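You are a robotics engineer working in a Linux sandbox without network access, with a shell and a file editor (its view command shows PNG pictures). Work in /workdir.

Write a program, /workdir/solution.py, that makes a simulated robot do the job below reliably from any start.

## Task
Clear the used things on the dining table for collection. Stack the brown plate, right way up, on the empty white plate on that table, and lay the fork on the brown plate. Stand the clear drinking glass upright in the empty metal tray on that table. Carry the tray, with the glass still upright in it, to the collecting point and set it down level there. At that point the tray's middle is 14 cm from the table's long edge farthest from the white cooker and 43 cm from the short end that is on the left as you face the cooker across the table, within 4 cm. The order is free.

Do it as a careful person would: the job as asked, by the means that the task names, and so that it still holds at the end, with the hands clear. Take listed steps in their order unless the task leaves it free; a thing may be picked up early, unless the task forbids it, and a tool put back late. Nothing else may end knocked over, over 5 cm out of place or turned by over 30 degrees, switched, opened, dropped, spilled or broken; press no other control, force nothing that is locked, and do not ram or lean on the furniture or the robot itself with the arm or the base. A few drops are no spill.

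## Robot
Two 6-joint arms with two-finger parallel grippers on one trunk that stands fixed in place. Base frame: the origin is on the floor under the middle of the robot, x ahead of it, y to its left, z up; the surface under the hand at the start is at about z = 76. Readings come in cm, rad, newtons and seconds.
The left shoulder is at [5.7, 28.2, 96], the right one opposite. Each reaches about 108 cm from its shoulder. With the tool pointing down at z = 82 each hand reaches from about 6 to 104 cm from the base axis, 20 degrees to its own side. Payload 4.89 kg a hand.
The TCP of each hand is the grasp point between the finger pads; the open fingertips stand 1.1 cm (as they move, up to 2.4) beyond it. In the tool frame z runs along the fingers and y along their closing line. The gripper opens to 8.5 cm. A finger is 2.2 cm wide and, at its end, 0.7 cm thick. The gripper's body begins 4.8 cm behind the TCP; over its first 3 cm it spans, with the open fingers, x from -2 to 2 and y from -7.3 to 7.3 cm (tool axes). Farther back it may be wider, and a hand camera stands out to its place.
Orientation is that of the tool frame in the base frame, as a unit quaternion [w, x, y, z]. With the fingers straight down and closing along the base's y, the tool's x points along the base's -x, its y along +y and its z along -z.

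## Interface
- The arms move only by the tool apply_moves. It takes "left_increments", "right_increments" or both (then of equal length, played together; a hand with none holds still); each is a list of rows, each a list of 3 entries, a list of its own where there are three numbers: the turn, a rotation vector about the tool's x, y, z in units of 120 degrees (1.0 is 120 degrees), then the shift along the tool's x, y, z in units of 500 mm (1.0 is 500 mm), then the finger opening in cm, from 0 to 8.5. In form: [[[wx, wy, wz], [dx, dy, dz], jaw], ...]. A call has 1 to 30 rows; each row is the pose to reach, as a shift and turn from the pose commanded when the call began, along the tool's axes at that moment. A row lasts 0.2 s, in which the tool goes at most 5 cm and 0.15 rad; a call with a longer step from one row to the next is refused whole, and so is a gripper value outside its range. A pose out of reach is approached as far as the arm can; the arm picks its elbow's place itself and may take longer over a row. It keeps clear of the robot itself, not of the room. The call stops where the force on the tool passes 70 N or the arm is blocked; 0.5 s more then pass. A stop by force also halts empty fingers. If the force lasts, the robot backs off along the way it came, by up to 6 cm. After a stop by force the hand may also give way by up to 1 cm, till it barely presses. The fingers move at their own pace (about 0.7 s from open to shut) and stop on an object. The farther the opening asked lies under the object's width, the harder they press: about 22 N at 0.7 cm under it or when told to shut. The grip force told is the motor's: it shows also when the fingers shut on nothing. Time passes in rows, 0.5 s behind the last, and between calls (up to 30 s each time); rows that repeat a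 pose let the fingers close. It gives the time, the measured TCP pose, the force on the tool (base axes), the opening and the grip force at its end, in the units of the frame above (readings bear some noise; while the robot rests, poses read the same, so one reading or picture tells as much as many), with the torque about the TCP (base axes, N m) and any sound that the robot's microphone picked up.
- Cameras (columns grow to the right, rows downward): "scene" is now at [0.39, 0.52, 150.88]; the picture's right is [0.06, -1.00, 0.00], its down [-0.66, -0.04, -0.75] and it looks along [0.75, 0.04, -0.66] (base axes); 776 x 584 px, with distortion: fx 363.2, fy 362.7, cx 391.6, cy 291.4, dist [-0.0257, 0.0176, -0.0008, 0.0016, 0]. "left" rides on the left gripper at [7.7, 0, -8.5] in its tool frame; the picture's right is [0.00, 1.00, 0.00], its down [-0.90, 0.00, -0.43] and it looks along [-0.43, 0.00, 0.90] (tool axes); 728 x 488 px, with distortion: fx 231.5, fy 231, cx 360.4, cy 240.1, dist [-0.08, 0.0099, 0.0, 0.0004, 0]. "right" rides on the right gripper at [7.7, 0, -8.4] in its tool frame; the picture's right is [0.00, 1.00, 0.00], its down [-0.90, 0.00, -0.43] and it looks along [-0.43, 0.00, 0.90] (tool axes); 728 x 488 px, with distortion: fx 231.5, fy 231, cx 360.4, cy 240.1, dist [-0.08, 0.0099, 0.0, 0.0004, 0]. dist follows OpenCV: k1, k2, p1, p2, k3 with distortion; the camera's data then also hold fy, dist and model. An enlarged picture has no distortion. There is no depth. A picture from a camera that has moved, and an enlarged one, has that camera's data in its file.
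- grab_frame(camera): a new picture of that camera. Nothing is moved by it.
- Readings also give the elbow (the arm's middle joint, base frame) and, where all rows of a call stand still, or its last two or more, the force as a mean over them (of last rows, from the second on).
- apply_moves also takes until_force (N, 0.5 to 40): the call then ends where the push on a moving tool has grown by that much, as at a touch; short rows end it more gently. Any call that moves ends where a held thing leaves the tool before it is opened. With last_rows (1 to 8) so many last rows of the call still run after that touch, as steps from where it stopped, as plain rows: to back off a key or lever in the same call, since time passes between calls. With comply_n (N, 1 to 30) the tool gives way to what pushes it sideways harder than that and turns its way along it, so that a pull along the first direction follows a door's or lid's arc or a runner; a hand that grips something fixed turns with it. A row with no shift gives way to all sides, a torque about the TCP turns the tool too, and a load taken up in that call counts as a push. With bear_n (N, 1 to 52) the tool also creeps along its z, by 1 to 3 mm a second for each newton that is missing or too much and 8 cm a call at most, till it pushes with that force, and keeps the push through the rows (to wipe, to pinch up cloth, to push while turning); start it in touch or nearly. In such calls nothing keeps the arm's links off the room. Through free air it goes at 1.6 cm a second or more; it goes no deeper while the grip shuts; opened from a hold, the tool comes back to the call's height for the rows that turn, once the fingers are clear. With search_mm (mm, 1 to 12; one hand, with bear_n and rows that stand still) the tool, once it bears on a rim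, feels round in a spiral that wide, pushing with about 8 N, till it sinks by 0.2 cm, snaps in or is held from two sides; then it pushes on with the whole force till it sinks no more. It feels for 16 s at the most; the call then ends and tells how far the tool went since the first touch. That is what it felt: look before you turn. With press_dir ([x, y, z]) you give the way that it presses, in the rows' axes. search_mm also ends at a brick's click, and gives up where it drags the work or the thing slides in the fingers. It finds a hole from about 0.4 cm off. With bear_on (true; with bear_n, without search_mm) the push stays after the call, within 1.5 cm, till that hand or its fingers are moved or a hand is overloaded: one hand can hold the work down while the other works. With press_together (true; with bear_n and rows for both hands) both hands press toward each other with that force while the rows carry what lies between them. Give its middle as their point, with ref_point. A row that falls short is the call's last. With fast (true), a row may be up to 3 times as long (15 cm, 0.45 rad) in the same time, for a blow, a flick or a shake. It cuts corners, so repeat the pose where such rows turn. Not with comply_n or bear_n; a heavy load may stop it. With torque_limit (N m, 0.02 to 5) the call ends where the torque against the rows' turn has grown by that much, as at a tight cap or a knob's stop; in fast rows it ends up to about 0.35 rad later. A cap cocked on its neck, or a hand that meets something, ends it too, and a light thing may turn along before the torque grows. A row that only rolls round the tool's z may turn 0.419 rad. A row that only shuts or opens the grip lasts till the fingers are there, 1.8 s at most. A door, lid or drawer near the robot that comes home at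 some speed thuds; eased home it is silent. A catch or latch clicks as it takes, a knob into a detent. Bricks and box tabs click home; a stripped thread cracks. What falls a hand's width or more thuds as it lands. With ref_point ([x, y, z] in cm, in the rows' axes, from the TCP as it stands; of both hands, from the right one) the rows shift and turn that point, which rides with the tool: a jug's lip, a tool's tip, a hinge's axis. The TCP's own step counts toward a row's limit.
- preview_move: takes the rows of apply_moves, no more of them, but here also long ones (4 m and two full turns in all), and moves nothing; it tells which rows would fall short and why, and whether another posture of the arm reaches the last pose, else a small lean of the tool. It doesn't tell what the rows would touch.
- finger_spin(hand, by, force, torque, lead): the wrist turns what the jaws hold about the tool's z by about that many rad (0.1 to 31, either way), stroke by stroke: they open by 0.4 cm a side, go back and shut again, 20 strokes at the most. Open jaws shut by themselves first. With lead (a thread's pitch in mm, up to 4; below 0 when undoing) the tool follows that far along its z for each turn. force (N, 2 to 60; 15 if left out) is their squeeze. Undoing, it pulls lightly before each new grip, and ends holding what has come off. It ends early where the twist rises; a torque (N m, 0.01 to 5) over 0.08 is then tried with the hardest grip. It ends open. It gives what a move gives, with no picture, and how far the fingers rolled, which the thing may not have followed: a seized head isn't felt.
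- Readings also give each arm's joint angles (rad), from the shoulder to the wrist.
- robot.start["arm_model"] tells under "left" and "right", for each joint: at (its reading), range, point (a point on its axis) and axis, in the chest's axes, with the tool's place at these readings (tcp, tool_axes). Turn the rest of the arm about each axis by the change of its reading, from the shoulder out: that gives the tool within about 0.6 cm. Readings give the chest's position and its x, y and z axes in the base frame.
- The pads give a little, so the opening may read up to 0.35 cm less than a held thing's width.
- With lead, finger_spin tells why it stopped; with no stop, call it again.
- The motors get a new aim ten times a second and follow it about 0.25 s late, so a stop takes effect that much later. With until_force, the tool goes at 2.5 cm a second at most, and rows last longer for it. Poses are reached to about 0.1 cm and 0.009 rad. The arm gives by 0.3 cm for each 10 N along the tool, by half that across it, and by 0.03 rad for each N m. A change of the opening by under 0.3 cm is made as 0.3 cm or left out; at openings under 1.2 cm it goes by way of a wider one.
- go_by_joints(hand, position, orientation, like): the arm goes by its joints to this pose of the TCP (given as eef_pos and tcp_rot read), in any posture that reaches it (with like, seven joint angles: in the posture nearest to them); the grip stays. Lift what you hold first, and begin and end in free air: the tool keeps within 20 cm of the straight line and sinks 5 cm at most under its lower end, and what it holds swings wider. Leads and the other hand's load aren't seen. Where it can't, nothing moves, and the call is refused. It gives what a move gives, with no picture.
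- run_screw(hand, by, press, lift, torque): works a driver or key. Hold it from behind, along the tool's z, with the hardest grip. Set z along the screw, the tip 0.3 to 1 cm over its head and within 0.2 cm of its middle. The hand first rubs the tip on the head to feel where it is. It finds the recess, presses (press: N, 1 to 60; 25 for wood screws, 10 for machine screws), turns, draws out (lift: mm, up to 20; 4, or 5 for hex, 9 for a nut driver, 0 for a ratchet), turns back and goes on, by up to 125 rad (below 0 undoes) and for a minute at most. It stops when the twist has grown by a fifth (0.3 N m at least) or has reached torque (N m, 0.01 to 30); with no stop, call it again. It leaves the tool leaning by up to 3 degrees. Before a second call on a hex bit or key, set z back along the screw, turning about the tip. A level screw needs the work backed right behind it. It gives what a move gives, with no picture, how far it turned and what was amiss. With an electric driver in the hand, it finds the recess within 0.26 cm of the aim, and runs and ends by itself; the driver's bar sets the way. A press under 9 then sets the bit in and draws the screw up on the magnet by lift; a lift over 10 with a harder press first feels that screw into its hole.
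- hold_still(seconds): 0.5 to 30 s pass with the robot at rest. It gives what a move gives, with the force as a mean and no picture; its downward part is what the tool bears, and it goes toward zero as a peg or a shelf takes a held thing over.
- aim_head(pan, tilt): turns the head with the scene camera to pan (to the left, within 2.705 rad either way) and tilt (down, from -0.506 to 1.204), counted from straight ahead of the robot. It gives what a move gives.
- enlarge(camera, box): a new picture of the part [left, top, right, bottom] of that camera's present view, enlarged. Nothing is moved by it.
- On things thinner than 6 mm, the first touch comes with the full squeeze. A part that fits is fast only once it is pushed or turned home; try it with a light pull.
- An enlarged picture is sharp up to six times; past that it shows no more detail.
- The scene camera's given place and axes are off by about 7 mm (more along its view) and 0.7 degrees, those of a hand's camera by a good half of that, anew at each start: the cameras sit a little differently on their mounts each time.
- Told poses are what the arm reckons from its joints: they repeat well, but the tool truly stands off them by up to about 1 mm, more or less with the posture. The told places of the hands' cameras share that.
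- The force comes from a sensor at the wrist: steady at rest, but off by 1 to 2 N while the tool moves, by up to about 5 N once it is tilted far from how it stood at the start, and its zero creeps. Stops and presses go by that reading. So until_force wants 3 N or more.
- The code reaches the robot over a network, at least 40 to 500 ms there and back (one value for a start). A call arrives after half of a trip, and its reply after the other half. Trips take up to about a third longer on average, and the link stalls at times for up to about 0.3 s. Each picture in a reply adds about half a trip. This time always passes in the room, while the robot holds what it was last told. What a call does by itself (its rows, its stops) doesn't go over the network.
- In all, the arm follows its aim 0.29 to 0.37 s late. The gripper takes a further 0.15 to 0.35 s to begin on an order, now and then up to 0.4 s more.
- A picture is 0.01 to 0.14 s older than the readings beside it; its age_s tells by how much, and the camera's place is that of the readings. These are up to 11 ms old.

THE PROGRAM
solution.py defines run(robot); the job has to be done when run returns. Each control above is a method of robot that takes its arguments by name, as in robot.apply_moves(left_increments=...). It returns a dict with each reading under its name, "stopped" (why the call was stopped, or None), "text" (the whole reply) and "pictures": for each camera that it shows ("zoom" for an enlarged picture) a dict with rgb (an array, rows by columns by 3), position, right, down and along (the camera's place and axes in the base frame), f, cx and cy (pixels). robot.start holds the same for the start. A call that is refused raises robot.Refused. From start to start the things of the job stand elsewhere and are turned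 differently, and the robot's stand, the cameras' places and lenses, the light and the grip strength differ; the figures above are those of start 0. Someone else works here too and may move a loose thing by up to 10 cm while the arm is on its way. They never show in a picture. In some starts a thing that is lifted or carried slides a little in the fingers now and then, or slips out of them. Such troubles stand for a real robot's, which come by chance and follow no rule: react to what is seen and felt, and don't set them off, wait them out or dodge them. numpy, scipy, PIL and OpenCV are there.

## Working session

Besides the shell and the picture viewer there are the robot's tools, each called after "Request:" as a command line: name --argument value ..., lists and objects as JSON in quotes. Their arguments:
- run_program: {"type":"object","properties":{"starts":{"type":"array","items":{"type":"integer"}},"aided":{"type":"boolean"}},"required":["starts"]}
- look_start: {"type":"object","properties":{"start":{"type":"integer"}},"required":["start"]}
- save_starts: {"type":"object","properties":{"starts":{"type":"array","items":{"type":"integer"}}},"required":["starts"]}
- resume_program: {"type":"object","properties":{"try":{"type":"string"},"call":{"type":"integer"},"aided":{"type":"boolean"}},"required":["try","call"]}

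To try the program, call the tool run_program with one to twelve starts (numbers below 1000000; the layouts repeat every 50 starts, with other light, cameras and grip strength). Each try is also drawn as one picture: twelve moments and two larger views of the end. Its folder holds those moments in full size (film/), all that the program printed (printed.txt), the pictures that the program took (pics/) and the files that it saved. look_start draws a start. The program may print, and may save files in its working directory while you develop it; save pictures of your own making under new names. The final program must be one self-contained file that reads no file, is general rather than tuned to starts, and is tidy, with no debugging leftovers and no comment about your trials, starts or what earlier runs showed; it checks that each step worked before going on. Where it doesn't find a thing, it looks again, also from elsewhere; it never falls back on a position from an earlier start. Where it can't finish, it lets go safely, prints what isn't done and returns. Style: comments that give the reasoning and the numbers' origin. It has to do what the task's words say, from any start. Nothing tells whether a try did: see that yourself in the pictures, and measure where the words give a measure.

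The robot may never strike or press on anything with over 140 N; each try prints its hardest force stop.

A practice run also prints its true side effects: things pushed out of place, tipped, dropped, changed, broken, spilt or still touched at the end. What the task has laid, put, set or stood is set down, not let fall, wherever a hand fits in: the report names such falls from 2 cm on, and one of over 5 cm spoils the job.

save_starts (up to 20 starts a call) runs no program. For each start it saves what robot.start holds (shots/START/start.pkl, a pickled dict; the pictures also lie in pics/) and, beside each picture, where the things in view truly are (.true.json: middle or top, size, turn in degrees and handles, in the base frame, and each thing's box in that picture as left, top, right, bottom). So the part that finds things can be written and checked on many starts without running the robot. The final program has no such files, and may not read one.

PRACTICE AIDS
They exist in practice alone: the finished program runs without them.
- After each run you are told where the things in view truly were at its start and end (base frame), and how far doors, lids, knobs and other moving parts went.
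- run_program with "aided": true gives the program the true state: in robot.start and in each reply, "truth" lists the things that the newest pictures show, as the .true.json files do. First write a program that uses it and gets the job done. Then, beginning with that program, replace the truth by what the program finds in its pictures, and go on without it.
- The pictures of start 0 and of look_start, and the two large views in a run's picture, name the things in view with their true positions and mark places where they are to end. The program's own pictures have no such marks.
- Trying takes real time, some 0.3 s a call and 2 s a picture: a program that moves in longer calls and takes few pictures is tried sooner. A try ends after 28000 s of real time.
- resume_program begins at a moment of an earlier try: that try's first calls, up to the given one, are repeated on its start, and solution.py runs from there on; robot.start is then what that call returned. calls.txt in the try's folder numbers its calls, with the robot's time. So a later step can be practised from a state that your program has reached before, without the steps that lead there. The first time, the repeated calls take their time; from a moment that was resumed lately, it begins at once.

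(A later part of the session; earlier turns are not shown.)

```bash
cd /workdir && cat src/d_plan.py
```

```text
# ---------------------------------------------------------------------------- planning

@dataclass(frozen=True)
class Handling:
    jaw: float          # opening on the way in and out: the thing's width and about 1 cm a side
    held: tuple         # openings between which the fingers have the thing
    standoff: float     # the last look is taken from this far back along the fingers
    lift: float         # carrying height: clear of the table, yet low enough for a slip to be harmless


HANDLING = {
    "glass": Handling(OPEN, (5.9, 7.1), 5.5, 2.0),
    "brown": Handling(2.2, (0.2, 1.1), 4.0, 2.0),
    "fork": Handling(3.0, (0.3, 2.4), 4.0, 2.5),
    "tray": Handling(3.2, (0.18, 1.1), 5.0, 3.0),
    "pin": Handling(0.0, (), 1.0, 0.0),         # shut fingers hold the napkin down; open ones would buckle
    "napkin": Handling(4.0, (), 1.0, 0.0),      # two fingertips apart can slide it and turn it
}
HOVER = 7.0             # the hand comes and goes this much above the place of the last look
RIM_SLOPE = 24.0        # of a plate's rim; a pinched plate lines up with the pads
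RIM_GRIP = 32.0         # the flattest slant at which the gripper's knuckles clear the table


@dataclass
class Plan:
    name: str
    arm: Arm
    grip: np.ndarray            # TCP in the thing's frame as the fingers shut, and as they open
    hold: np.ndarray            # TCP in the thing's frame while it is carried
    goal: np.ndarray            # the thing's pose at the end
    lift: float                 # how high over the table it is carried
    hook: np.ndarray = None     # the napkin's corner, if that stays under the thing meanwhile
    pin: tuple = None           # (the other arm, its TCP) if that holds the napkin down meanwhile

    @property
    def below(self):
        """What the thing is set down on; None for the table."""
        raised = upright(self.goal) and self.goal[2, 3] > TABLE_Z + 0.1
        return RESTS_ON[self.name].below if raised else None

    @property
    def release(self):
        """Where the TCP lets go. Over the white plate it stays higher, for the lower finger lies
        between the two rims: it is 0.7 cm thick, slanted, and should not drag the white plate."""
        return shift(z=1.3 if self.below == "white" else 0) @ self.goal @ self.grip


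def rim_grip(heading, slant):
    """One finger over and one under a plate's rim, their tips 2.3 cm in from its edge."""
    return (turn("z", heading) @ shift(-PLATE_R + 0.1, 0, PLATE_H - 0.1) @ leaning(90 - slant)
            @ turn("z", -90) @ shift(y=-0.3))


def wall_grips(heading, along=0.0):
    """Astride the tray's wall that lies that way from its middle; the wall flares by 8 degrees.
    Leaning the hand along the wall lengthens the arm's reach."""
    half = (TRAY_W if heading % 180 else TRAY_L) / 2
    for flip, lean in product((90, -90), (0, 15, -15, 30, -30, 42, -42)):
        yield abs(lean) / 10, (turn("z", heading) @ shift(half - 0.3, along, TRAY_H - 0.8) @ leaning(-8)
                               @ turn("z", flip) @ turn("y", lean))


def grips(name):
    """The ways to take a thing: (cost, TCP in the thing's frame at the grasp, and once held)."""
    if name == "glass":
        # By the straight band under its rim. Leaning the hand lengthens the arm's reach, and lets
        # it stand up a glass that lies. With 85 degrees it takes that from straight above.
        for heading, lean in product(range(0, 360, 15), (15, 30, 45, 85, -85)):
            grip = turn("z", heading) @ shift(z=GLASS_H - 1.9) @ leaning(lean)
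            yield (lean / 30 if abs(lean) < 60 else 10), grip, grip
    elif name == "brown":
        for heading in range(0, 360, 10):
            yield 0.0, rim_grip(heading, RIM_GRIP), rim_grip(heading, RIM_SLOPE)
    elif name == "fork":
        # By the handle near the balance point, the lowest fingertip corner 2 mm over the table.
        jaw = HANDLING[name].jaw
        for along, flip, lean, roll in product((-2, -4.5), (0, 180), (0, 12, -12, 24), (0, 8, -8)):
            rise = 0.2 + np.sin(np.radians([abs(lean), abs(roll)])) @ [1.1, jaw / 2 + 0.7]
            grip = (shift(along, 0, rise) @ turn("z", flip) @ turn("x", roll) @ leaning(lean)
                    @ shift(z=-fingertip(jaw)))
            yield abs(lean) / 20 + abs(roll) / 5 + abs(along + 2) / 2, grip, grip
    else:
        # The middle of a long wall has the least leverage.
        for heading in (90, 270, 0, 180):
            for cost, grip in wall_grips(heading):
                yield cost + (0 if heading % 180 else 4), grip, grip


def collecting_point(world):
    return world["corner"] @ shift(FROM_LONG_EDGE, -FROM_LEFT_END)


def goals(name, world):
    """The poses in which a thing is where the task wants it, as (cost, pose)."""
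    if name == "tray":
        # Lengthwise along the edge it is wholly on the table and clear of the plates.
        return [(0.0, collecting_point(world) @ turn("z", yaw)) for yaw in (90, -90)]
    rest = RESTS_ON[name]
    middle = shift(*place(world[rest.below], (0, 0, rest.rise)))
    return [(0.0, middle @ turn("z", yaw)) for yaw in range(0, 360, 15)]


def stopovers(name, world):
    """Free places on the table within both arms' reach, for a thing that is in the way or that no
    one arm can bring to its goal. Near ones on the left are farthest from the tray's way. A glass
    that lies is laid there with its mouth to the robot, the side from which it can be stood up."""
    taken = Obstacles(world, without=load_of(name, world))
    turns = ([turn("z", yaw) for yaw in range(0, 360, 30)] if upright(world[name]) else
             [turn("z", yaw) @ FALLEN for yaw in range(120, 241, 30)])
    places = [((x - y) / 5, world["corner"] @ shift(x, y) @ turned)
              for x, y, turned in product((14, 22, 30), range(-76, -50, 8), turns)]
    return [(cost, pose) for cost, pose in places
            if apart(pose, world[name]) > 5 and taken.distance(place(pose, SURFACE[name])) > 4.5]


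def rests(name, world):
    """Whether a thing lies on what it belongs on, well in the middle or not."""
    rest = RESTS_ON[name]
    return (name in world and rest.below in world and upright(world[name])
            and (np.abs((inv(world[rest.below]) @ world[name])[:2, 3]) < rest.half).all())


def load_of(name, world):
    """The thing and what rides on it."""
    return [name] + [k for k, rest in RESTS_ON.items() if rest.below == name and rests(k, world)]


class Obstacles:
    """All that stands on the table, but for the things named."""

    def __init__(self, world, without=()):
        points = [place(world[name], SURFACE[name]) for name in SURFACE
                  if name in world and name not in without]
        self.tree = cKDTree(np.vstack(points + [world["others"]]))

    def distance(self, points):
        return min(self.tree.query(points, distance_upper_bound=8)[0].min(), 8)

    def room(self, arm, q, jaw):
        """Least distance of the arm from them; 0 if it would dip into the table."""
        balls = arm.balls(q, jaw)
        if (balls[:, 2] - balls[:, 3] - 0.25 * np.maximum(balls[:, 3] - 1, 0)).min() < TABLE_Z - 0.1:
            return 0.0
        return min((self.tree.query(balls[:, :3], distance_upper_bound=12)[0] - balls[:, 3]).min(), 5)


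def backed_off(name, tcp):
    """The pose of the last look and the one above it, for a grasp at tcp."""
    near = tcp @ shift(z=-HANDLING[name].standoff)
    return near, shift(z=HOVER) @ near


def strain(arm, name, tcp, obstacles):
    """Cost of working at tcp: for little room, a stretched arm or a twisted wrist."""
    postures = [arm.solve(pose) for pose in (tcp, *backed_off(name, tcp))]
    if any(q is None for q in postures) or np.ptp(postures, axis=0).max() > 1.5:
        return np.inf
    room = min(obstacles.room(arm, q, HANDLING[name].jaw) for q in postures[:2])
    if room < 0.3:
        return np.inf
    q = postures[0]
    return (2 / room + 4 * max(0.7 - q[2], 0) + 4 * max(q[2] - 2.4, 0) + 2 * max(q[3] - 3.7, 0)
            + 4 * max(q[0] - 0.6, 0) + 0.1 * q[5] ** 2 + 0.3 * (q[4] - np.pi / 2) ** 2)


def route(plan, world):
    """The lowest way to over the goal on which the load clears everything by 1.5 cm. Gives
    (cost, the thing's poses); the poses are None if there is no way."""
    name, start, goal = plan.name, world[plan.name], plan.goal
    load = load_of(name, world)
    body = np.vstack([place(inv(world[name]) @ world[k], SURFACE[k]) for k in load])[::2]
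    # What stands right beside the start or the goal (the mug's handle, by the white plate) is
    # passed closely whatever the height, so it gives no reason to carry higher.
    ends = cKDTree(np.vstack([place(start, body), place(goal, body)])[:, :2])
    others = world["others"][ends.query(world["others"][:, :2])[0] > 2.0]
    obstacles = Obstacles({**world, "others": others}, without=load)
    share = np.linspace(0, 1, int(max(apart(start, goal) / 2, 12)))
    across = np.cross([0, 0, 1], goal[:3, 3] - start[:3, 3]) / max(apart(start, goal), 10)
    found = []
    # Straight or in a bow to either side, turning all the way or only on a part of it. A hooked
    # tray turns about the hook, early if it can; else its walls and floor would drag that aside.
    bows, turning = (0, 6, -6, 12, -12), ((0, 1), (0.25, 0.75), (0, 0.5))
    if plan.hook is not None:
        bows, turning = (0,), ((0, 0.4), (0, 1), (0.5, 1))
    for bow, (begin, end) in product(bows, turning):
        if found and min(f[0] for f in found) <= plan.lift + abs(bow) / 12:
            break
        poses, heights = [], []
        for s in share:
            pose = blend(start, goal, np.clip((s - begin) / (end - begin), 0, 1))
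            if plan.hook is None:
                pose[:3, 3] = blend(start, goal, s)[:3, 3] + across * bow * np.sin(np.pi * s)
            else:
                under = blend(inv(start) @ plan.hook, inv(goal) @ plan.hook, s)[:3, 3]
                pose[:3, 3] = plan.hook[:3, 3] - pose[:3, :3] @ under
            points = place(pose, body)
            rise = TABLE_Z + plan.lift - points[:, 2].min()
            while obstacles.distance(points + [0, 0, rise]) < 1.5 and rise < 25:
                rise += 0.25
            poses.append(pose)
            heights.append(rise)
        # Climb ahead of an obstacle and come down after it, not at it.
        heights = uniform_filter1d(maximum_filter1d(heights, 5), 3)
        path = [shift(z=h) @ pose for pose, h in zip(poses, heights)]
        postures = [plan.arm.solve(pose @ plan.hold) for pose in path]
        if any(q is None for q in postures) or np.abs(np.diff(postures, axis=0)).max() > 0.8:
            continue
        if min(obstacles.room(plan.arm, q, HANDLING[name].held[1]) for q in postures) > 0.5:
            found.append(((heights.max() + heights.mean()) / 2 + abs(bow) / 12, path))
    return cheapest(found)


def make_plan(name, world, arms, ends, failed, ceiling, hook=None):
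    """The cheapest choice of arm, grip and one of the ends (cost, pose) that has a route no higher
    over the table than the ceiling; or None. A grasp like a failed one is the last choice."""
    thing, load = world[name], load_of(name, world)
    lift = HANDLING[name].lift if hook is None else 1.2     # the hook is to stay on the table
    obstacles, at_goal = Obstacles(world, without=[name]), Obstacles(world, without=load)
    if name == "tray":
        ends = [(cost, pose) for cost, pose in ends if at_goal.distance(place(pose, SURFACE[name])) > 0.5]
    elif name != "glass" and ends and ends[0][1][2, 3] > TABLE_Z + 0.1:
        at_goal = Obstacles(world, without=["fork", "brown", "white"])      # fingers come close to these
    picks = [(cost + strain(arm, name, thing @ grip, obstacles)
              + 6 * sum(np.abs(thing @ grip - tcp).max() < 1.5 for tcp in failed), arm, grip, hold)
             for arm in arms for cost, grip, hold in grips(name)]
    options = []
    for pick_cost, arm, grip, hold in sorted((p for p in picks if np.isfinite(p[0])), key=lambda p: p[0]):
        if len(options) >= 30 and pick_cost > min(o[0] for o in options):
            break
        plans = [Plan(name, arm, grip, hold, goal, lift, hook) for _, goal in ends]
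        costs = [pick_cost + cost + 0.4 * np.linalg.norm(rotvec(inv(thing) @ goal))
                 + strain(arm, name, plan.release, at_goal) for (cost, goal), plan in zip(ends, plans)]
        options += [(costs[k], plans[k]) for k in np.argsort(costs)[:2] if np.isfinite(costs[k])]
    routed = []
    for cost, plan in sorted(options, key=lambda o: o[0])[:40]:
        way_cost, way = route(plan, world)
        if way and max(pose[2, 3] for pose in way) < TABLE_Z + ceiling:
            routed.append((cost + way_cost, plan))
        if len(routed) >= 4:
            break
    return cheapest(routed)[1]


def cheapest(options):
    """Of (cost, choice) pairs; the choice is None if none has a finite cost."""
    return min([(np.inf, None), *options], key=lambda option: option[0])


# ---------------------------------------------------------------------------- the napkin
# A corner of the napkin that is turned up under the tray hooks into it, and the tray would tow
# the napkin along. So the empty tray is first shifted till the corner is just inside its rim.
# Then one hand holds the napkin down behind the corner while the other pulls the tray off it.

def caught_corner(world):
    """A corner of the napkin under the tray, as a pose whose x runs out along the diagonal; or
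    None. One that points at the table's edge is left alone, since a pull has no room there."""
    if "napkin" in world and "tray" in world:
        for yaw in (45, -45, 135, -135):
            corner = world["napkin"] @ turn("z", yaw) @ shift(NAPKIN / np.sqrt(2))
            x, y = np.abs((inv(world["tray"]) @ corner)[:2, 3])
            if x < TRAY_L / 2 + 0.5 and y < TRAY_W / 2 + 0.5 and corner[0, 0] > 0:
                return corner
    return None


def press_options(arms, name, spot, obstacles):
    """The ways to stand the fingertips on a spot, closing along its x: (cost, (arm, TCP))."""
    for arm, flip in product(arms, (90, -90)):
        tcp = spot @ shift(z=fingertip(HANDLING[name].jaw)) @ turn("z", flip) @ DOWN
        yield strain(arm, name, shift(z=0.3) @ tcp, obstacles), (arm, tcp)


def make_pull(world, arms, corner):
    """(cost, plan) for pulling the tray off the corner from where it stands. The pull has to run
    within 30 degrees of the napkin's diagonal, or the cloth swings round under the finger."""
    tray, options = world["tray"], []
    for heading in (0, 90, 180, 270):
        half, across = (TRAY_W / 2, TRAY_L / 2) if heading % 180 else (TRAY_L / 2, TRAY_W / 2)
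        way = tray @ turn("z", heading)
        local = inv(way) @ corner
        depth, along, askew = half + local[0, 3], local[1, 3], abs(yaw_of(local))
        if depth > 4.0 or abs(along) > across - 4.5 or askew > 30:
            continue
        # The cloth gives by up to 4 cm before the corner comes out; 7 cm leave it in the open.
        goal = way @ shift(depth + 7) @ turn("z", -heading)
        around, with_tray = Obstacles(world, without=["tray"]), Obstacles(world)
        room = min(around.distance(place(pose, SURFACE["tray"])) for pose in (blend(tray, goal, 0.5), goal))
        # The finger stands as near the tray as the gripper's knuckles allow.
        pin_cost, pin = cheapest(press_options(arms, "pin", way @ shift(-half - 4.8, along), with_tray))
        if room < 1.2 or pin is None:
            continue
        arm = next(arm for arm in arms if arm is not pin[0])
        for cost, grip in wall_grips(heading, along):
            cost += strain(arm, "tray", tray @ grip, around)
            if np.isfinite(cost):
                cost += strain(arm, "tray", goal @ grip, around) + pin_cost + 3 / room + askew / 8 + abs(along) / 6
                options.append((cost, Plan("tray", arm, grip, grip, goal, 0.3, pin=pin)))
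    return cheapest(options)


def trailing(way):
    """The poses of the tray in which the origin of way lies 1.2 cm inside the rim on its side of -x."""
    return ([way @ level(TRAY_W / 2 - 1.2, along, 0, 90) for along in (0, 3, -3, 6, -6)]
            + [way @ level(TRAY_L / 2 - 1.2, along, 0, 0) for along in (0, 2, -2)])


def seats(world, arms, corner):
    """The ten best poses of the tray from which it can be pulled off: (cost, pose). They keep
    a margin to make_pull's limits, as the corner may shift on the way."""
    found = [(make_pull({**world, "tray": pose}, arms, corner)[0], pose)
             for askew in np.linspace(-26, 26, 9) for pose in trailing(corner @ turn("z", askew))]
    return [seat for seat in sorted(found, key=lambda seat: seat[0])[:10] if np.isfinite(seat[0])]


def tows(corner):
    """For a corner that is too far out for a pull: the poses in which the tray has towed it
    8 cm towards the middle of the table, where both arms reach."""
    x, y, z = corner[:3, 3]
    way = level(x, y, z, np.degrees(np.arctan2(-y, 66 - x))) @ shift(8)
    return [(apart(pose, way) / 3, pose) for pose in trailing(way)]


def make_slide(world, arms):
    """The plan for sliding the napkin back to its place, by its middle; or None."""
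    napkin = world["napkin"]
    press = cheapest(press_options(arms, "napkin", napkin, Obstacles(world)))[1]
    if press is None:
        return None
    grip = inv(napkin) @ press[1]
    return Plan("napkin", press[0], grip, grip, alike("napkin", world["napkin's place"], napkin), 0.0)
```

```bash
cd /workdir && cat src/e_job.py
```

```text
# ---------------------------------------------------------------------------- the job

WORDS = {"glass": "the glass does not stand upright in the tray",
         "brown": "the brown plate is not stacked on the white plate",
         "fork": "the fork does not lie on the brown plate",
         "tray": "the tray is not at the collecting point",
         "napkin": "the napkin is not back in its place"}
WAITS_FOR = {"fork": "brown", "tray": "glass", "napkin": "tray"}
# The kinds of move, and how often each is tried for a thing before the program gives up.
ATTEMPTS = {"goal": 10, "stopover": 3, "seat": 7, "pull": 6, "aside": 4, "tow": 2}


def open_steps(world):
    """The steps that the world doesn't show as done, in the order in which they are taken: the
    glass first, for it is tall and easily upset; the tray late, for its place may be taken."""
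    def within(name, other, cm):
        return name in world and other in world and apart(world[name], world[other]) < cm

    done = {"glass": rests("glass", world),
            "brown": within("brown", "white", 2.5),     # farther off it would ride on the rim
            "fork": within("fork", "brown", 4.5),
            # For these two, half of what the task allows.
            "tray": "tray" in world and apart(world["tray"], collecting_point(world)) < 2.0,
            "napkin": "napkin's place" not in world
                      or "napkin" in world and moved("napkin", world["napkin"], world["napkin's place"]) < 2.5}
    return [name for name in done if not done[name]]


def parking(arm):
    """Out of the head camera's way and 36 cm over the table, clear of all that stands on it."""
    return shift(58, 46 * arm.sign, 112) @ DOWN


class Job:
    def __init__(self, robot):
        self.link = Link(robot)
        self.arms = [Arm(self.link, "left"), Arm(self.link, "right")]
        self.eyes = Eyes(self.link, self.arms)
        self.world = {}
        self.attempts = Counter()
        self.failed = []        # TCP poses of grasps that came to nothing
        self.doubted = {}       # where the survey had put things that the close look didn't confirm

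    def run(self):
        self.get_bearings()
        while "corner" in self.world:
            self.look()
            plan = self.choose()
            if plan is None:
                break
            self.carry_out(plan)

    # ------------------------------------------------------------------------ looking

    def tour(self):
        """Lead each hand over the middle of the table, and stop with it turned three ways."""
        for arm in self.arms:
            for y, yaw in ((12, 90), (16, 0), (16, -90)):
                arm.follow([level(69, y * arm.sign, 107, yaw * arm.sign) @ DOWN])
                yield arm.side
            arm.follow([parking(arm)])

    def get_bearings(self):
        for arm in self.arms:
            arm.follow([parking(arm)])
        self.link.call("aim_head", pan=0.0, tilt=0.8)       # the table in the middle of the picture
        self.eyes.calibrate([(side, self.eyes.frame(side)) for side in self.tour()])
        left = self.arms[0]
        for x, y in ((0, 0), (-8, 14), (8, -14), (8, 14)):
            left.follow([shift(x, y) @ parking(left)])
            corner = self.eyes.corner(left.side)
            if corner is not None:
                self.world["corner"] = corner
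                break
        left.follow([parking(left)])

    def look(self):
        """Survey the table; the hand cameras search for what the head camera doesn't show."""
        world, last = self.world, self.world.get("glass")
        view = self.eyes.survey(world)
        if any(name not in world for name in THINGS):
            for side in self.tour():
                self.eyes.search(side, world)
        if last is not None and ("glass" not in world or moved("glass", world["glass"], last) > 2.5):
            check_fallen(view, world, last)

    # ------------------------------------------------------------------------ choosing

    def choose(self):
        """The next plan; None when all is done or nothing more can be done."""
        world, todo = self.world, open_steps(self.world)
        ready = [name for name in todo if WAITS_FOR.get(name) not in todo and name in world
                 and self.attempts["goal", name] < ATTEMPTS["goal"]
                 and (name not in RESTS_ON or RESTS_ON[name].below in world)]
        stages = [[("goal", name) for name in ready] + [("stopover", name) for name in ready if name in THINGS]]
        if "tray" in todo and caught_corner(world) is not None:
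            # The tray is freed while it is empty, and with as much room as can be made for that.
            stages.insert(0, [("goal", name) for name in ready if name in ("brown", "fork")]
                          + [("pull", "tray"), ("seat", "tray"), ("aside", "glass"), ("tow", "tray")])
        # A way higher than the tray's rim asks for is the last resort: what slips there falls far.
        for stage, ceiling in product(stages, (TRAY_H + 2.5, 30)):
            for kind, name in stage:
                plan = self.plan(kind, name, world, ceiling)
                if plan:
                    self.attempts[kind, name] += 1
                    return plan
        return None

    def plan(self, kind, name, world, ceiling):
        if self.attempts[kind, name] >= ATTEMPTS[kind]:
            return None
        if name == "napkin":
            return make_slide(world, self.arms)
        if kind in ("pull", "seat", "tow"):
            corner = caught_corner(world)
            if rests("glass", world):
                return None
            if kind == "pull":
                return make_pull(world, self.arms, corner)[1]
            ends = seats(world, self.arms, corner) if kind == "seat" else tows(corner)
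            ends += [(cost, pose @ turn("z", 180)) for cost, pose in ends]
            return make_plan(name, world, self.arms, ends, self.failed, ceiling, hook=corner)
        if kind == "aside":     # only if the tray could be freed but for this thing
            rest = {other: pose for other, pose in world.items() if other != name}
            if name not in world or not any(self.plan(step, "tray", rest, ceiling) for step in ("pull", "seat")):
                return None
        ends = goals(name, world) if kind == "goal" else stopovers(name, world)
        return make_plan(name, world, self.arms, ends, self.failed, ceiling)

    # ------------------------------------------------------------------------ acting

    def carry_out(self, plan):
        arm = plan.arm
        if plan.name == "tray" and "napkin" in self.world:
            self.world.setdefault("napkin's place", self.world["napkin"])
        if self.approach(plan):
            if plan.name == "napkin":
                self.slide(plan)
            else:
                (self.pull if plan.pin else self.move)(plan)
                self.let_go(plan)
        self.park(arm)

    def travel(self, arm, target, jaw):
        """Bring the empty hand to target, evenly in its joints, in an arch where things are near."""
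        obstacles = Obstacles(self.world)
        start, end = arm.joints, arm.solve(target)
        share = np.linspace(0, 1, int(np.abs(end - start).max() / 0.1) + 3)[1:-1]
        even = start + share[:, None] * (end - start)
        most, best = -np.inf, None
        for arch in (0, 4, 8, 14):
            path = [shift(z=arch * np.sin(np.pi * s) ** 0.5) @ arm.frames(q)[3] for s, q in zip(share, even)]
            postures = [arm.solve(pose) for pose in path] if arch else even
            if all(q is not None for q in postures):
                room = min(obstacles.room(arm, q, OPEN) for q in postures)
                if room > most + 0.3:
                    most, best = room, path
                if room > 3:
                    break
        arm.jaw = jaw
        return arm.follow(best + [target], step=4.5, swing=8.0) and arm.reached(target)

    def park(self, arm):
        arm.follow([shift(z=HOVER) @ arm.pose], step=2.5)
        self.travel(arm, parking(arm), OPEN)

    def come_near(self, arm, name, tcp):
        """Go to the pose of the last look. The way down is guarded: things may have been moved."""
        near, hover = backed_off(name, tcp)
        return self.travel(arm, hover, HANDLING[name].jaw) and arm.follow([near], step=0.5, until_force=8)

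    def approach(self, plan):
        """Bring the hand near the thing, and see that this is still where the survey had it."""
        name, surveyed = plan.name, self.world[plan.name]
        if not self.come_near(plan.arm, name, surveyed @ plan.grip):
            self.failed.append(surveyed @ plan.grip)
            return False
        if not upright(surveyed):
            return True         # a lying glass shows well enough only to the survey
        seen = self.eyes.close(name, self.world, plan.arm.side)
        if seen is not None and name in SMALL and moved(name, seen, surveyed) < 2.5:
            self.world[name] = seen
            return True
        if seen is not None and moved(name, seen, surveyed) < 1.5:
            return True         # the survey measured it better, with no hand in the way
        if name in self.doubted and moved(name, self.doubted[name], surveyed) < 1.0:
            return True         # two surveys agree, and they have the better view
        self.doubted[name] = surveyed
        self.world[name] = surveyed if seen is None else seen
        return False

    def take(self, plan):
        """Close in, stopping at any touch, and shut the fingers. The opening tells what they hold."""
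        arm, tcp = plan.arm, self.world[plan.name] @ plan.grip
        arm.follow([tcp @ shift(z=-3), tcp], step=0.5, until_force=6)
        if arm.reached(tcp, 0.6):
            arm.set_jaw(0.0)
            least, most = HANDLING[plan.name].held
            if least <= arm.gap <= most:
                return True
        self.failed.append(tcp)
        return False

    def track(self, plan):
        """Keep the thing in the hand, and what rides on it, up to date in the world."""
        change = plan.arm.pose @ inv(plan.hold) @ inv(self.world[plan.name])
        for name in load_of(plan.name, self.world):
            self.world[name] = change @ self.world[name]

    def move(self, plan):
        """Take the thing to its goal. If it can't be set down there, bring it back."""
        arm, start = plan.arm, self.world[plan.name]
        way = route(plan, self.world)[1]
        if way is None or not self.take(plan):
            return
        arm.follow([shift(z=min(plan.lift, 1.5)) @ arm.pose, way[0] @ plan.hold], step=1.2, swing=3.0)
        self.track(plan)
        if not (self.carry(plan, way) and self.set_down(plan)) and arm.holding:
            plan.goal = start
            if not (self.carry(plan, route(plan, self.world)[1]) and self.set_down(plan)) and arm.holding:
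                arm.lower()

    def carry(self, plan, way, detours=2):
        """Go along the way to over the goal. At the top of its climb, which lies just ahead of the
        rim to be crossed, and at its end, see if grip and aim still hold."""
        if way is None:
            return False
        arm, heights = plan.arm, np.array([pose[2, 3] for pose in way])
        top = np.argmax(heights > heights.max() - 0.1)
        for leg in (way[:top + 1], way[top:]):
            if not arm.holding:
                return False
            went = arm.follow([pose @ plan.hold for pose in leg], step=2.2, swing=5.0)
            self.track(plan)
            if not (went and arm.holding and arm.reached(leg[-1] @ plan.hold)):
                return False
            self.check_grip(plan)
            self.check_goal(plan)
            if apart(plan.goal, way[-1]) > 0.5:
                return detours > 0 and self.carry(plan, route(plan, self.world)[1], detours - 1)
        return True

    def check_grip(self, plan):
        """The glass may have slid down between the pads, and a plate may have swivelled there."""
        if plan.name == "glass":
            slide = shift(z=self.eyes.sunk_glass(plan.arm.side, self.world["glass"]))
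            plan.hold, plan.grip = slide @ plan.hold, slide @ plan.grip
        elif plan.name == "brown":
            aside = plan.arm.pose[:3, 0] @ self.eyes.shifted_plate(self.world["brown"])
            swivel = turn("y", -np.degrees(aside / PLATE_R))
            plan.hold, plan.grip = plan.hold @ swivel, plan.grip @ swivel
        self.track(plan)

    def check_goal(self, plan):
        """What the thing is to go on may have been moved. A small part of its size doesn't matter."""
        seen = self.eyes.close(plan.below, self.world) if plan.below else None
        if seen is not None:
            rest = RESTS_ON[plan.name]
            if moved(plan.below, seen, self.world[plan.below]) > 0.25 * min(rest.half):
                self.world[plan.below] = seen
                plan.goal = level(*place(seen, (0, 0, rest.rise)), yaw_of(plan.goal))

    def set_down(self, plan):
        """Lower the thing till it is felt to stand, slowly for the last 1.5 cm. If it meets
        something much too early, a rim say, lift it again."""
        arm, tcp, before = plan.arm, plan.release, plan.arm.pose
        over = plan.goal @ plan.hold
        over[2, 3] = before[2, 3]
        # A plate's far edge comes down first, and the plate has to be pressed round in the pads.
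        force = 9 if plan.name == "brown" else 4
        arm.follow([over, shift(z=1.5) @ tcp], step=0.5, swing=2.0, until_force=force)
        if arm.pose[2, 3] > tcp[2, 3] + 3.0:
            arm.follow([before], step=1.0)
            return False
        if plan.name == "brown":
            arm.touch(tcp, force)
        elif arm.holding:
            arm.lower()
        self.track(plan)
        return True

    def let_go(self, plan):
        """Open and back out along the fingers. Shut empty fingers stay shut: after a slip they
        may be inside the thing."""
        arm = plan.arm
        if arm.holding and plan.name == "brown":
            # Just wide enough, and rising so that the lower finger stays off what lies below.
            arm.set_jaw(1.5, arm.pose @ shift(y=-0.55))
        elif arm.holding:
            arm.set_jaw(HANDLING[plan.name].jaw)
        arm.follow([backed_off(plan.name, arm.pose)[0]], step=0.8)

    def pull(self, plan):
        """Pull the tray off the napkin's corner while the other hand holds the napkin down."""
        arm, (other, pin), start = plan.arm, plan.pin, self.world["tray"]
        if not self.take(plan):
            return
        seated = shift(z=plan.lift) @ arm.pose
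        arm.follow([seated], step=0.5)
        slack = np.array(arm.reading("force"))
        if self.come_near(other, "pin", pin) and other.touch(shift(z=-1) @ pin, 5):
            # The corner comes out at up to 30 N; the finger's 45 N keep the cloth from following.
            other.play([other.pose] * 6, bear_n=45, bear_on=True)
            # A pull that unloads the outer pad passes for a lost grip; the opening tells better.
            for _ in range(3):
                if arm.follow([shift(z=plan.lift) @ plan.goal @ plan.hold], step=0.3) or not arm.holding:
                    break
            if np.linalg.norm((arm.reading("force") - slack)[:2]) > 8:      # still hooked
                arm.follow([seated], step=0.3)
        other.follow([shift(z=3) @ other.pose], step=1.0)
        self.track(plan)
        arm.lower()
        self.park(other)

    def slide(self, plan):
        """Slide the napkin back to its place under two fingertips that press lightly."""
        arm, napkin = plan.arm, self.world["napkin"]
        if arm.touch(shift(z=-1) @ napkin @ plan.grip, 4):
            start, end = arm.pose, plan.goal @ inv(napkin) @ arm.pose
            shares = np.r_[0, 0, np.linspace(0, 1, 24), 1]
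            arm.play([blend(start, end, share) for share in shares], bear_n=5)
            self.world["napkin"] = plan.goal

    def abandon(self):
        """Put down whatever is held, and lift the hands off."""
        for arm in self.arms:
            if arm.holding:
                arm.lower()
                arm.set_jaw(min(arm.gap + 1.5, OPEN))
            arm.follow([arm.pose @ shift(z=-5), shift(z=HOVER) @ arm.pose @ shift(z=-5)], step=1.0)


def run(robot):
    job = Job(robot)
    try:
        job.run()
    except robot.Refused as refusal:
        print("The robot refused a move:", refusal)
        with suppress(robot.Refused):
            job.abandon()
    left_over = open_steps(job.world)
    for name in left_over:
        print("Not done:", WORDS[name])
    if not left_over:
        print("Done.")
```

```bash
cd /workdir && cat /tmp/ev.py; cat tools/fallen.py; cat dev/x_fallen.py; cat dev/logger.py; cat tools/ed.py; cat tools/an.sh; ls runs | tail -5
```

```text
import sys,re; sys.path.insert(0,'/workdir/tools')
import rv
from fallen import *
from multiprocessing import Pool
def make(side_e,side_t,ring_e,ring_t,far_e,nb):
  def fallen_glass(ray):
    def seen(points,**k):
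        points = place(FALLEN, points)
        return stroke(points - ray * (points[:, 2:] - GLASS_R) / ray[2],**k)
    def end(z, grown=0.0): return circle(np.interp(z, *GLASS_WALL) + grown - 0.1, z, 80)
    x, y, along = ray @ FALLEN[:3, :3]
    near, far, outward = (GLASS_H, 0, 0.5) if along < 0 else (0, GLASS_H, -0.5)
    z = np.linspace(0, GLASS_H, 40)[:, None]
    across = np.array([-y, x, 0]) / np.hypot(x, y)
    return ([seen(z * [0, 0, 1] + side * (np.interp(z, *GLASS_WALL) + grown) * across, edge=edge,tone=tone)
             for side in (-1, 1) for grown, edge,tone in ((-1.5,0,side_t/2),(-0.5,0,side_t/2),(-0.1, side_e,0), (0.7, -side_e*nb,-side_t))]
            + [seen(end(near), edge=ring_e, tone=ring_t), seen(end(near + outward, 0.6), edge=-0.7*ring_e*nb, tone=-ring_t*.7), seen(end(far), edge=far_e)])
  return fallen_glass
class Change:
    def __init__(s,a,b): s.a,s.b,s.pose=a,b,a.pose
    def top(s,p):
        (a,f),(b,_)=s.a.top(p),s.b.top(p); d=a-b; return d-np.median(d,axis=(0,1)).astype(np.float32),f
def haze(l): w=warmth(l); return ramp(blur(w,4)-w,-0.05,0.2)
def mix(l): return dark_line(l)+haze(l)
def changed(l): return ramp(np.abs(blur(l,0.15)).max(-1),0.03,0.12)
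def paler(l): return ramp(-blur(warmth(l),.15),0.02,0.12)
C=cases()
def one(par):
    tone,ch,*par=par
    rv.fallen_glass=make(*par); rv.PATTERNS['fallen']=Pattern(GLASS_R,tone,range(0,360,8),0.6,[])
    tr=[];fa=[]
    for run,n,g,w,V in C:
        v=Change(V[0],w['before']) if ch else V[0]; c=np.array(g['centre'][:2])
        hints=sorted([find('fallen',v,shift(*c+o+(3,-2),76),(8,8)) for o in product((-16,0,16),repeat=2)],key=lambda f:-f[0])
        t=[h for h in hints if np.hypot(*(h[1][:2,3]-c))<2.5]; f=[h for h in hints if np.hypot(*(h[1][:2,3]-c))>=2.5]
        tr.append('%.2f(%.0f)'%(t[0][0],yaw_of(t[0][1])) if t else '-'); fa.append('%.2f(%.0f,%.0f)'%(f[0][0],*f[0][1][:2,3]-c))
    return f"{tone.__name__} {ch} {par}\n  true {' '.join(tr)}\n  false {' '.join(fa)}"
with Pool(2) as P:
    for o in P.imap(one,[(mix,0,.25,.2,.25,.2,.2,1),(changed,1,.15,.25,.2,0,.2,1),(paler,1,.25,.2,.25,0,.25,1),(haze,0,.25,.2,.3,0,.25,1)]): print(o,flush=True)
import sys,re; sys.path.insert(0,'/workdir/tools')
import rv
from rv import *
def cases(pats=('036_start245','037*','038*','039*')):
    out=[]
    for pat in pats:
      for run in sorted(r.split('/')[-1] for r in glob.glob(f'/workdir/runs/{pat}')):
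        import os; has=os.path.exists(f'/workdir/runs/{run}/snap.pkl'); err=None if has else {c:np.eye(4) for c in('scene','left','right')}; before=None
        P=pics(run,lambda e:e['tag'] and (e['tag']=='survey' and e['control']=='enlarge' or e['tag'].startswith('search')),load=False)
        i=0; seen=set()
        while i<len(P):
            sv=P[i:i+3]; i+=3; hs=[]
            while i<len(P) and P[i]['e']['tag']!='survey': hs.append(P[i]); i+=1
            T={}
            for p in sv: T.update(things(p['e']))
            g=T.get('glass')
            if g and g['tilt']>45 and tuple(np.round(g['centre'])) not in seen:
                seen.add(tuple(np.round(g['centre'])))
                w=dict(snaps(run)[0]['world']) if has else {'corner':shift(48,65,76)}
                for k in('brown','white','tray','fork'):
                    if k in T: w[k]=pose_of(T[k])
                out.append((run,sv[0]['e']['n'],g,w,[view_of(run,sv,err)]+[view_of(run,[h],err) for h in hs])); w['before']=view_of(run,before,err)
            if g and g['tilt']<5: before=sv
    return out
if __name__=='__main__':
    rows=[]
    for run,n,g,w,V in cases():
        print(run,n,g['centre'],len(V))
        frame,half=tabletop(w); first,*others=[hiding(v,w,['brown','white']) for v in V]
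        hints=sorted([find('fallen',first,frame@shift(i*half[0]/3,j*half[1]/6),np.divide(half,(3,6))) for i,j in product((-2,0,2),range(-5,6,2))],key=lambda f:-f[0])
        for s,p in hints[:6]:
            near=sorted(others,key=lambda v:apart(v.pose,p))[:3]
            print('   %.2f'%s,np.round(p[:2,3],1),round(yaw_of(p)),'TRUE' if np.hypot(*(p[:2,3]-g['centre'][:2]))<1.2 else '    ',['%.2f'%find('fallen',v,p,(1.5,1.5))[0] for v in near])
        c=g['centre'][:2]; near=sorted(V[1:],key=lambda v:np.hypot(*(v.pose[:2,3]-c)))[:3]
        ims=[topimg(v,c,9,79.3,0.06) for v in [V[0]]+near]; ims+=[ims[0]*0]*(4-len(ims)); rows.append(np.hstack(ims))
    cv2.imwrite('/workdir/view/a.png',np.vstack(rows[-5:]))


_lf=check_fallen
def check_fallen(view,world,last):
    _SC.clear(); t=time.process_time(); _lf(view,world,last); r=world.get('glass')
    _p('FALLEN',None if r is None else 'upright' if upright(r) else _err('glass',r@inv(FALLEN))+f' yaw {yaw_of(r@inv(FALLEN)):.0f}',_TRUTH['glass']['centre'],_TRUTH['glass']['tilt'],f'{time.process_time()-t:.0f}s',_scores())
def run(robot):
    job=Job(robot); job.get_bearings(); w=job.world
    rng=np.random.default_rng(int(1e4*abs(robot.start['left_eef_pos'][0]+robot.start['right_eef_pos'][1])))
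    job.look()
    for trial in range(3):
        taken=Obstacles(w,without=['glass']); plan=None
        for _ in range(200):
            if trial==2: f=w['tray']@level(rng.uniform(-4,4),rng.uniform(-2,2),0.4,rng.uniform(0,360))
            else:
                f=w['corner']@level(rng.uniform(12,40),rng.uniform(-85,-40),0,rng.uniform(0,360))
                if taken.distance(place(f@FALLEN,SURFACE['glass']))<2.5: continue
            plan=make_plan('glass',w,job.arms,[(0,f@FALLEN)],[],12)
            if plan: break
        if not plan: _p('no lay plan'); continue
        _p('LAY',np.round(f[:3,3],1),f'yaw {yaw_of(f):.0f}')
        cg=job.check_goal; job.check_goal=lambda p:None; job.doubted['glass']=w['glass']
        job.carry_out(plan); job.check_goal=cg; job.doubted.clear()
        w['glass']=shift(*(f[:2,3]+rng.uniform(-9,9,2)),80)
        for _ in range(4):
            job.look()
            if rests('glass',w) or 'glass' not in w: break
            plan=job.plan('goal','glass',w,7) or job.plan('stopover','glass',w,7) or job.plan('goal','glass',w,30)
            if not plan: break
            job.carry_out(plan)
        job.attempts.clear()
        if 'glass' not in w or not upright(w['glass']): break


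import pickle, time
_N=[0]
def _p(*a): print(f'[{_N[0]}]',*a,file=open('notes.txt','a'))
_LOG=[]; _TAG=[None]; _TRUTH={}
_call=Link.call
def _truth(T):
    out={}; pl=[t for t in T if t['name']=='plate']
    for t in T:
        k={'fork':'fork','glass':'glass','baking tin':'tray','green napkin':'napkin','dinner place':'place'}.get(t['name'])
        if k: out[k]=t
    if len(pl)==2: out['brown'],out['white']=pl
    elif pl:
        w=_TRUTH.get('white'); out['white' if w is not None and pl[0]['foot_top_z'][0]<76.2 and np.hypot(*(np.array(pl[0]['centre'][:2])-w['centre'][:2]))<3 else 'brown']=pl[0]
    _TRUTH.update(out)
def _err(name,pose):
    if pose is None: return 'None'
    s=f'({pose[0,3]:.1f},{pose[1,3]:.1f},{pose[2,3]:.1f}'+(f' y{yaw_of(pose):.0f})' if name in('fork','tray','napkin','corner') else ')')
    t=_TRUTH.get(name)
    if t is not None and 'centre' in t:
        d=pose[:2,3]-t['centre'][:2]; s+=f'e{np.hypot(*d):.1f}'+('!!' if np.hypot(*d)>0.8 else '')
    return s
def _logged(self,control,**kw):
    _N[0]+=1
    try: r=_call(self,control,**kw)
    except Exception as x:
        _p('  REFUSED',control,str(x)[:200]); raise
    e={k:v for k,v in r.items() if k not in('pictures',)}
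    e['n']=_N[0]; e['control']=control; e['kw']={k:(v if 'increments' not in k else len(v)) for k,v in kw.items()}
    e['cams']={c:{k:v for k,v in p.items() if k!='rgb'} for c,p in r.get('pictures',{}).items()}
    e['tag']=_TAG[0]
    e['state']={k:v for k,v in self.state.items() if k not in('pictures','truth','text','arm_model')}
    if 'truth' in r and e['cams']: _truth(r['truth'])
    _LOG.append(e); pickle.dump(_LOG,open('log.pkl','wb'))
    if r.get('stopped') and 'as much as was asked' not in r['stopped']: _p('  STOP',r['stopped'][:110])
    if r.get('sound') or r.get('sounds'): _p('  SOUND',r.get('sound'),r.get('sounds'))
    return r
Link.call=_logged
_SC=[]; _SNAP=[]
_find=find
def find(name,*a,**k):
    r=_find(name,*a,**k); _SC.append((name,r[0])); return r
def _scores(name=None):
    s=' '.join(f'{n[:2]}{v:.2f}' for n,v in _SC); _SC.clear(); return s
def _wrap(cls,name,after):
    f=getattr(cls,name)
    def g(self,*a,**k):
        old=_TAG[0]; _TAG[0]=name+(':'+a[0] if a and isinstance(a[0],str) else ''); t=time.process_time()
        r=f(self,*a,**k); _TAG[0]=old
        after(self,r,time.process_time()-t,*a); return r
    setattr(cls,name,g)
def _w(world): return ' '.join(f'{n}{_err(n,world.get(n))}' for n in(*THINGS,'napkin'))
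def _snap(job): _SNAP.append(dict(n=_N[0],world=dict(job.world),error=job.eyes.error,attempts=dict(job.attempts))); pickle.dump(_SNAP,open('snap.pkl','wb'))
_wrap(Eyes,'calibrate',lambda s,r,t,*a:_p('calibrate',f'{t:.0f}s',_scores()))
_wrap(Eyes,'corner',lambda s,r,t,*a:_p('corner',_err('corner',r),_scores()))
_wrap(Eyes,'survey',lambda s,r,t,w:_p('SURVEY',f'{t:.0f}s',_w(w),'|',_scores()))
_wrap(Eyes,'search',lambda s,r,t,h,w:_p(' SEARCH',h,_w(w),'|',_scores()))
_wrap(Eyes,'close',lambda s,r,t,n,w,*a:_p('  close',n,_err(n,r),'' if r is None else f'moved {moved(n,r,w[n]):.1f}',_scores()))
_wrap(Eyes,'shifted_plate',lambda s,r,t,x:_p('  held',_err('brown',shift(*r)@x),'exp',_err('brown',x),'true z',_TRUTH.get('brown',{}).get('foot_top_z'),_scores()))
_wrap(Eyes,'sunk_glass',lambda s,r,t,h,x:_p(f'  sunk {r:.1f} true',f"{x[2,3]-_TRUTH['glass']['foot_top_z'][0]:.1f}" if 'glass' in _TRUTH else ''))
def _plan(s,r,t,kind,name,*a):
    if not r: return _p(' plan',kind,name,'none',f'{t:.0f}s')
    z=(s.world[name]@r.grip)[:3,2]; _snap(s)
    _p('PLAN',kind,name,r.arm.side,f'lean {np.degrees(np.arccos(-z[2])):.0f} to ({r.goal[0,3]:.1f},{r.goal[1,3]:.1f}) turn {yaw_of(inv(s.world[name])@r.goal):.0f} {t:.0f}s')
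_wrap(Job,'plan',_plan)
def _f(a): return f'gap {a.gap:.2f} F {np.round(a.reading("force"),1).tolist()}'
_wrap(Job,'approach',lambda s,r,t,p:r or _p('  approach FAILED'))
_wrap(Job,'take',lambda s,r,t,p:_p('  take',r or 'FAILED',_f(p.arm),f'short {np.linalg.norm((p.arm.pose-s.world[p.name]@p.grip)[:3,3]):.2f}'))
_wrap(Job,'carry',lambda s,r,t,p,way,*a:_p('  carry',r or 'FAILED',_f(p.arm),way and f'h{max(q[2,3] for q in way)-76:.1f}'))
_wrap(Job,'set_down',lambda s,r,t,p:_p('  set_down',r or 'FAILED',_f(p.arm),f'dz {p.arm.pose[2,3]-p.release[2,3]:.2f}'))
_wrap(Job,'pull',lambda s,r,t,p:_p('  pulled',_f(p.arm),f'to go {apart(p.arm.pose,p.goal@p.hold):.1f}'))
_wrap(Job,'slide',lambda s,r,t,p:_p('  slid'))
_wrap(Job,'travel',lambda s,r,t,*a:r or _p('  travel FAILED'))
_wrap(Job,'let_go',lambda *a:None)
A,B,C1,C2,D,E=[f'/workdir/src/{n}.py' for n in('a_geometry','b_arm','c1_match','c2_eyes','d_plan','e_job')]
def sub(path,old,new):
    s=open(path).read(); assert s.count(old)==1,(path,old,s.count(old)); open(path,'w').write(s.replace(old,new))
def between(path,start,end,new):
    s=open(path).read(); assert s.count(start)==1,(path,start,s.count(start)); i=s.index(start); j=s.index(end,i) if end else len(s); open(path,'w').write(s[:i]+new+s[j:])
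#!/bin/bash
# anomalies of a batch
for r in /workdir/runs/$1*; do echo "== $(basename $r): $(grep PLAN $r/notes.txt | awk '{printf "%s-%s ",$3,$4}' | sed 's/goal-//g')"; grep -h "FAILED\|STOP\|SOUND\|None\|e[2-9]\.[0-9]!!\|e1[0-9]\.[0-9]!!\|sunk [0-9.]* true [12]\|sunk [12]\|REFUSED" $r/notes.txt | sed -e 's/ | .*//' -e 's/,76\.0//g' | sed -E 's/ [a-z]+\([^)]*\)e[01]\.[0-9]!?!?( |$)/ /g; s/ [a-z]+\([^)]*\)e[01]\.[0-9]!?!?( |$)/ /g' | cut -c1-130 | head -${2:-14}; done
037_start310
038_start304
038_start308
038_start312
038_start314
```

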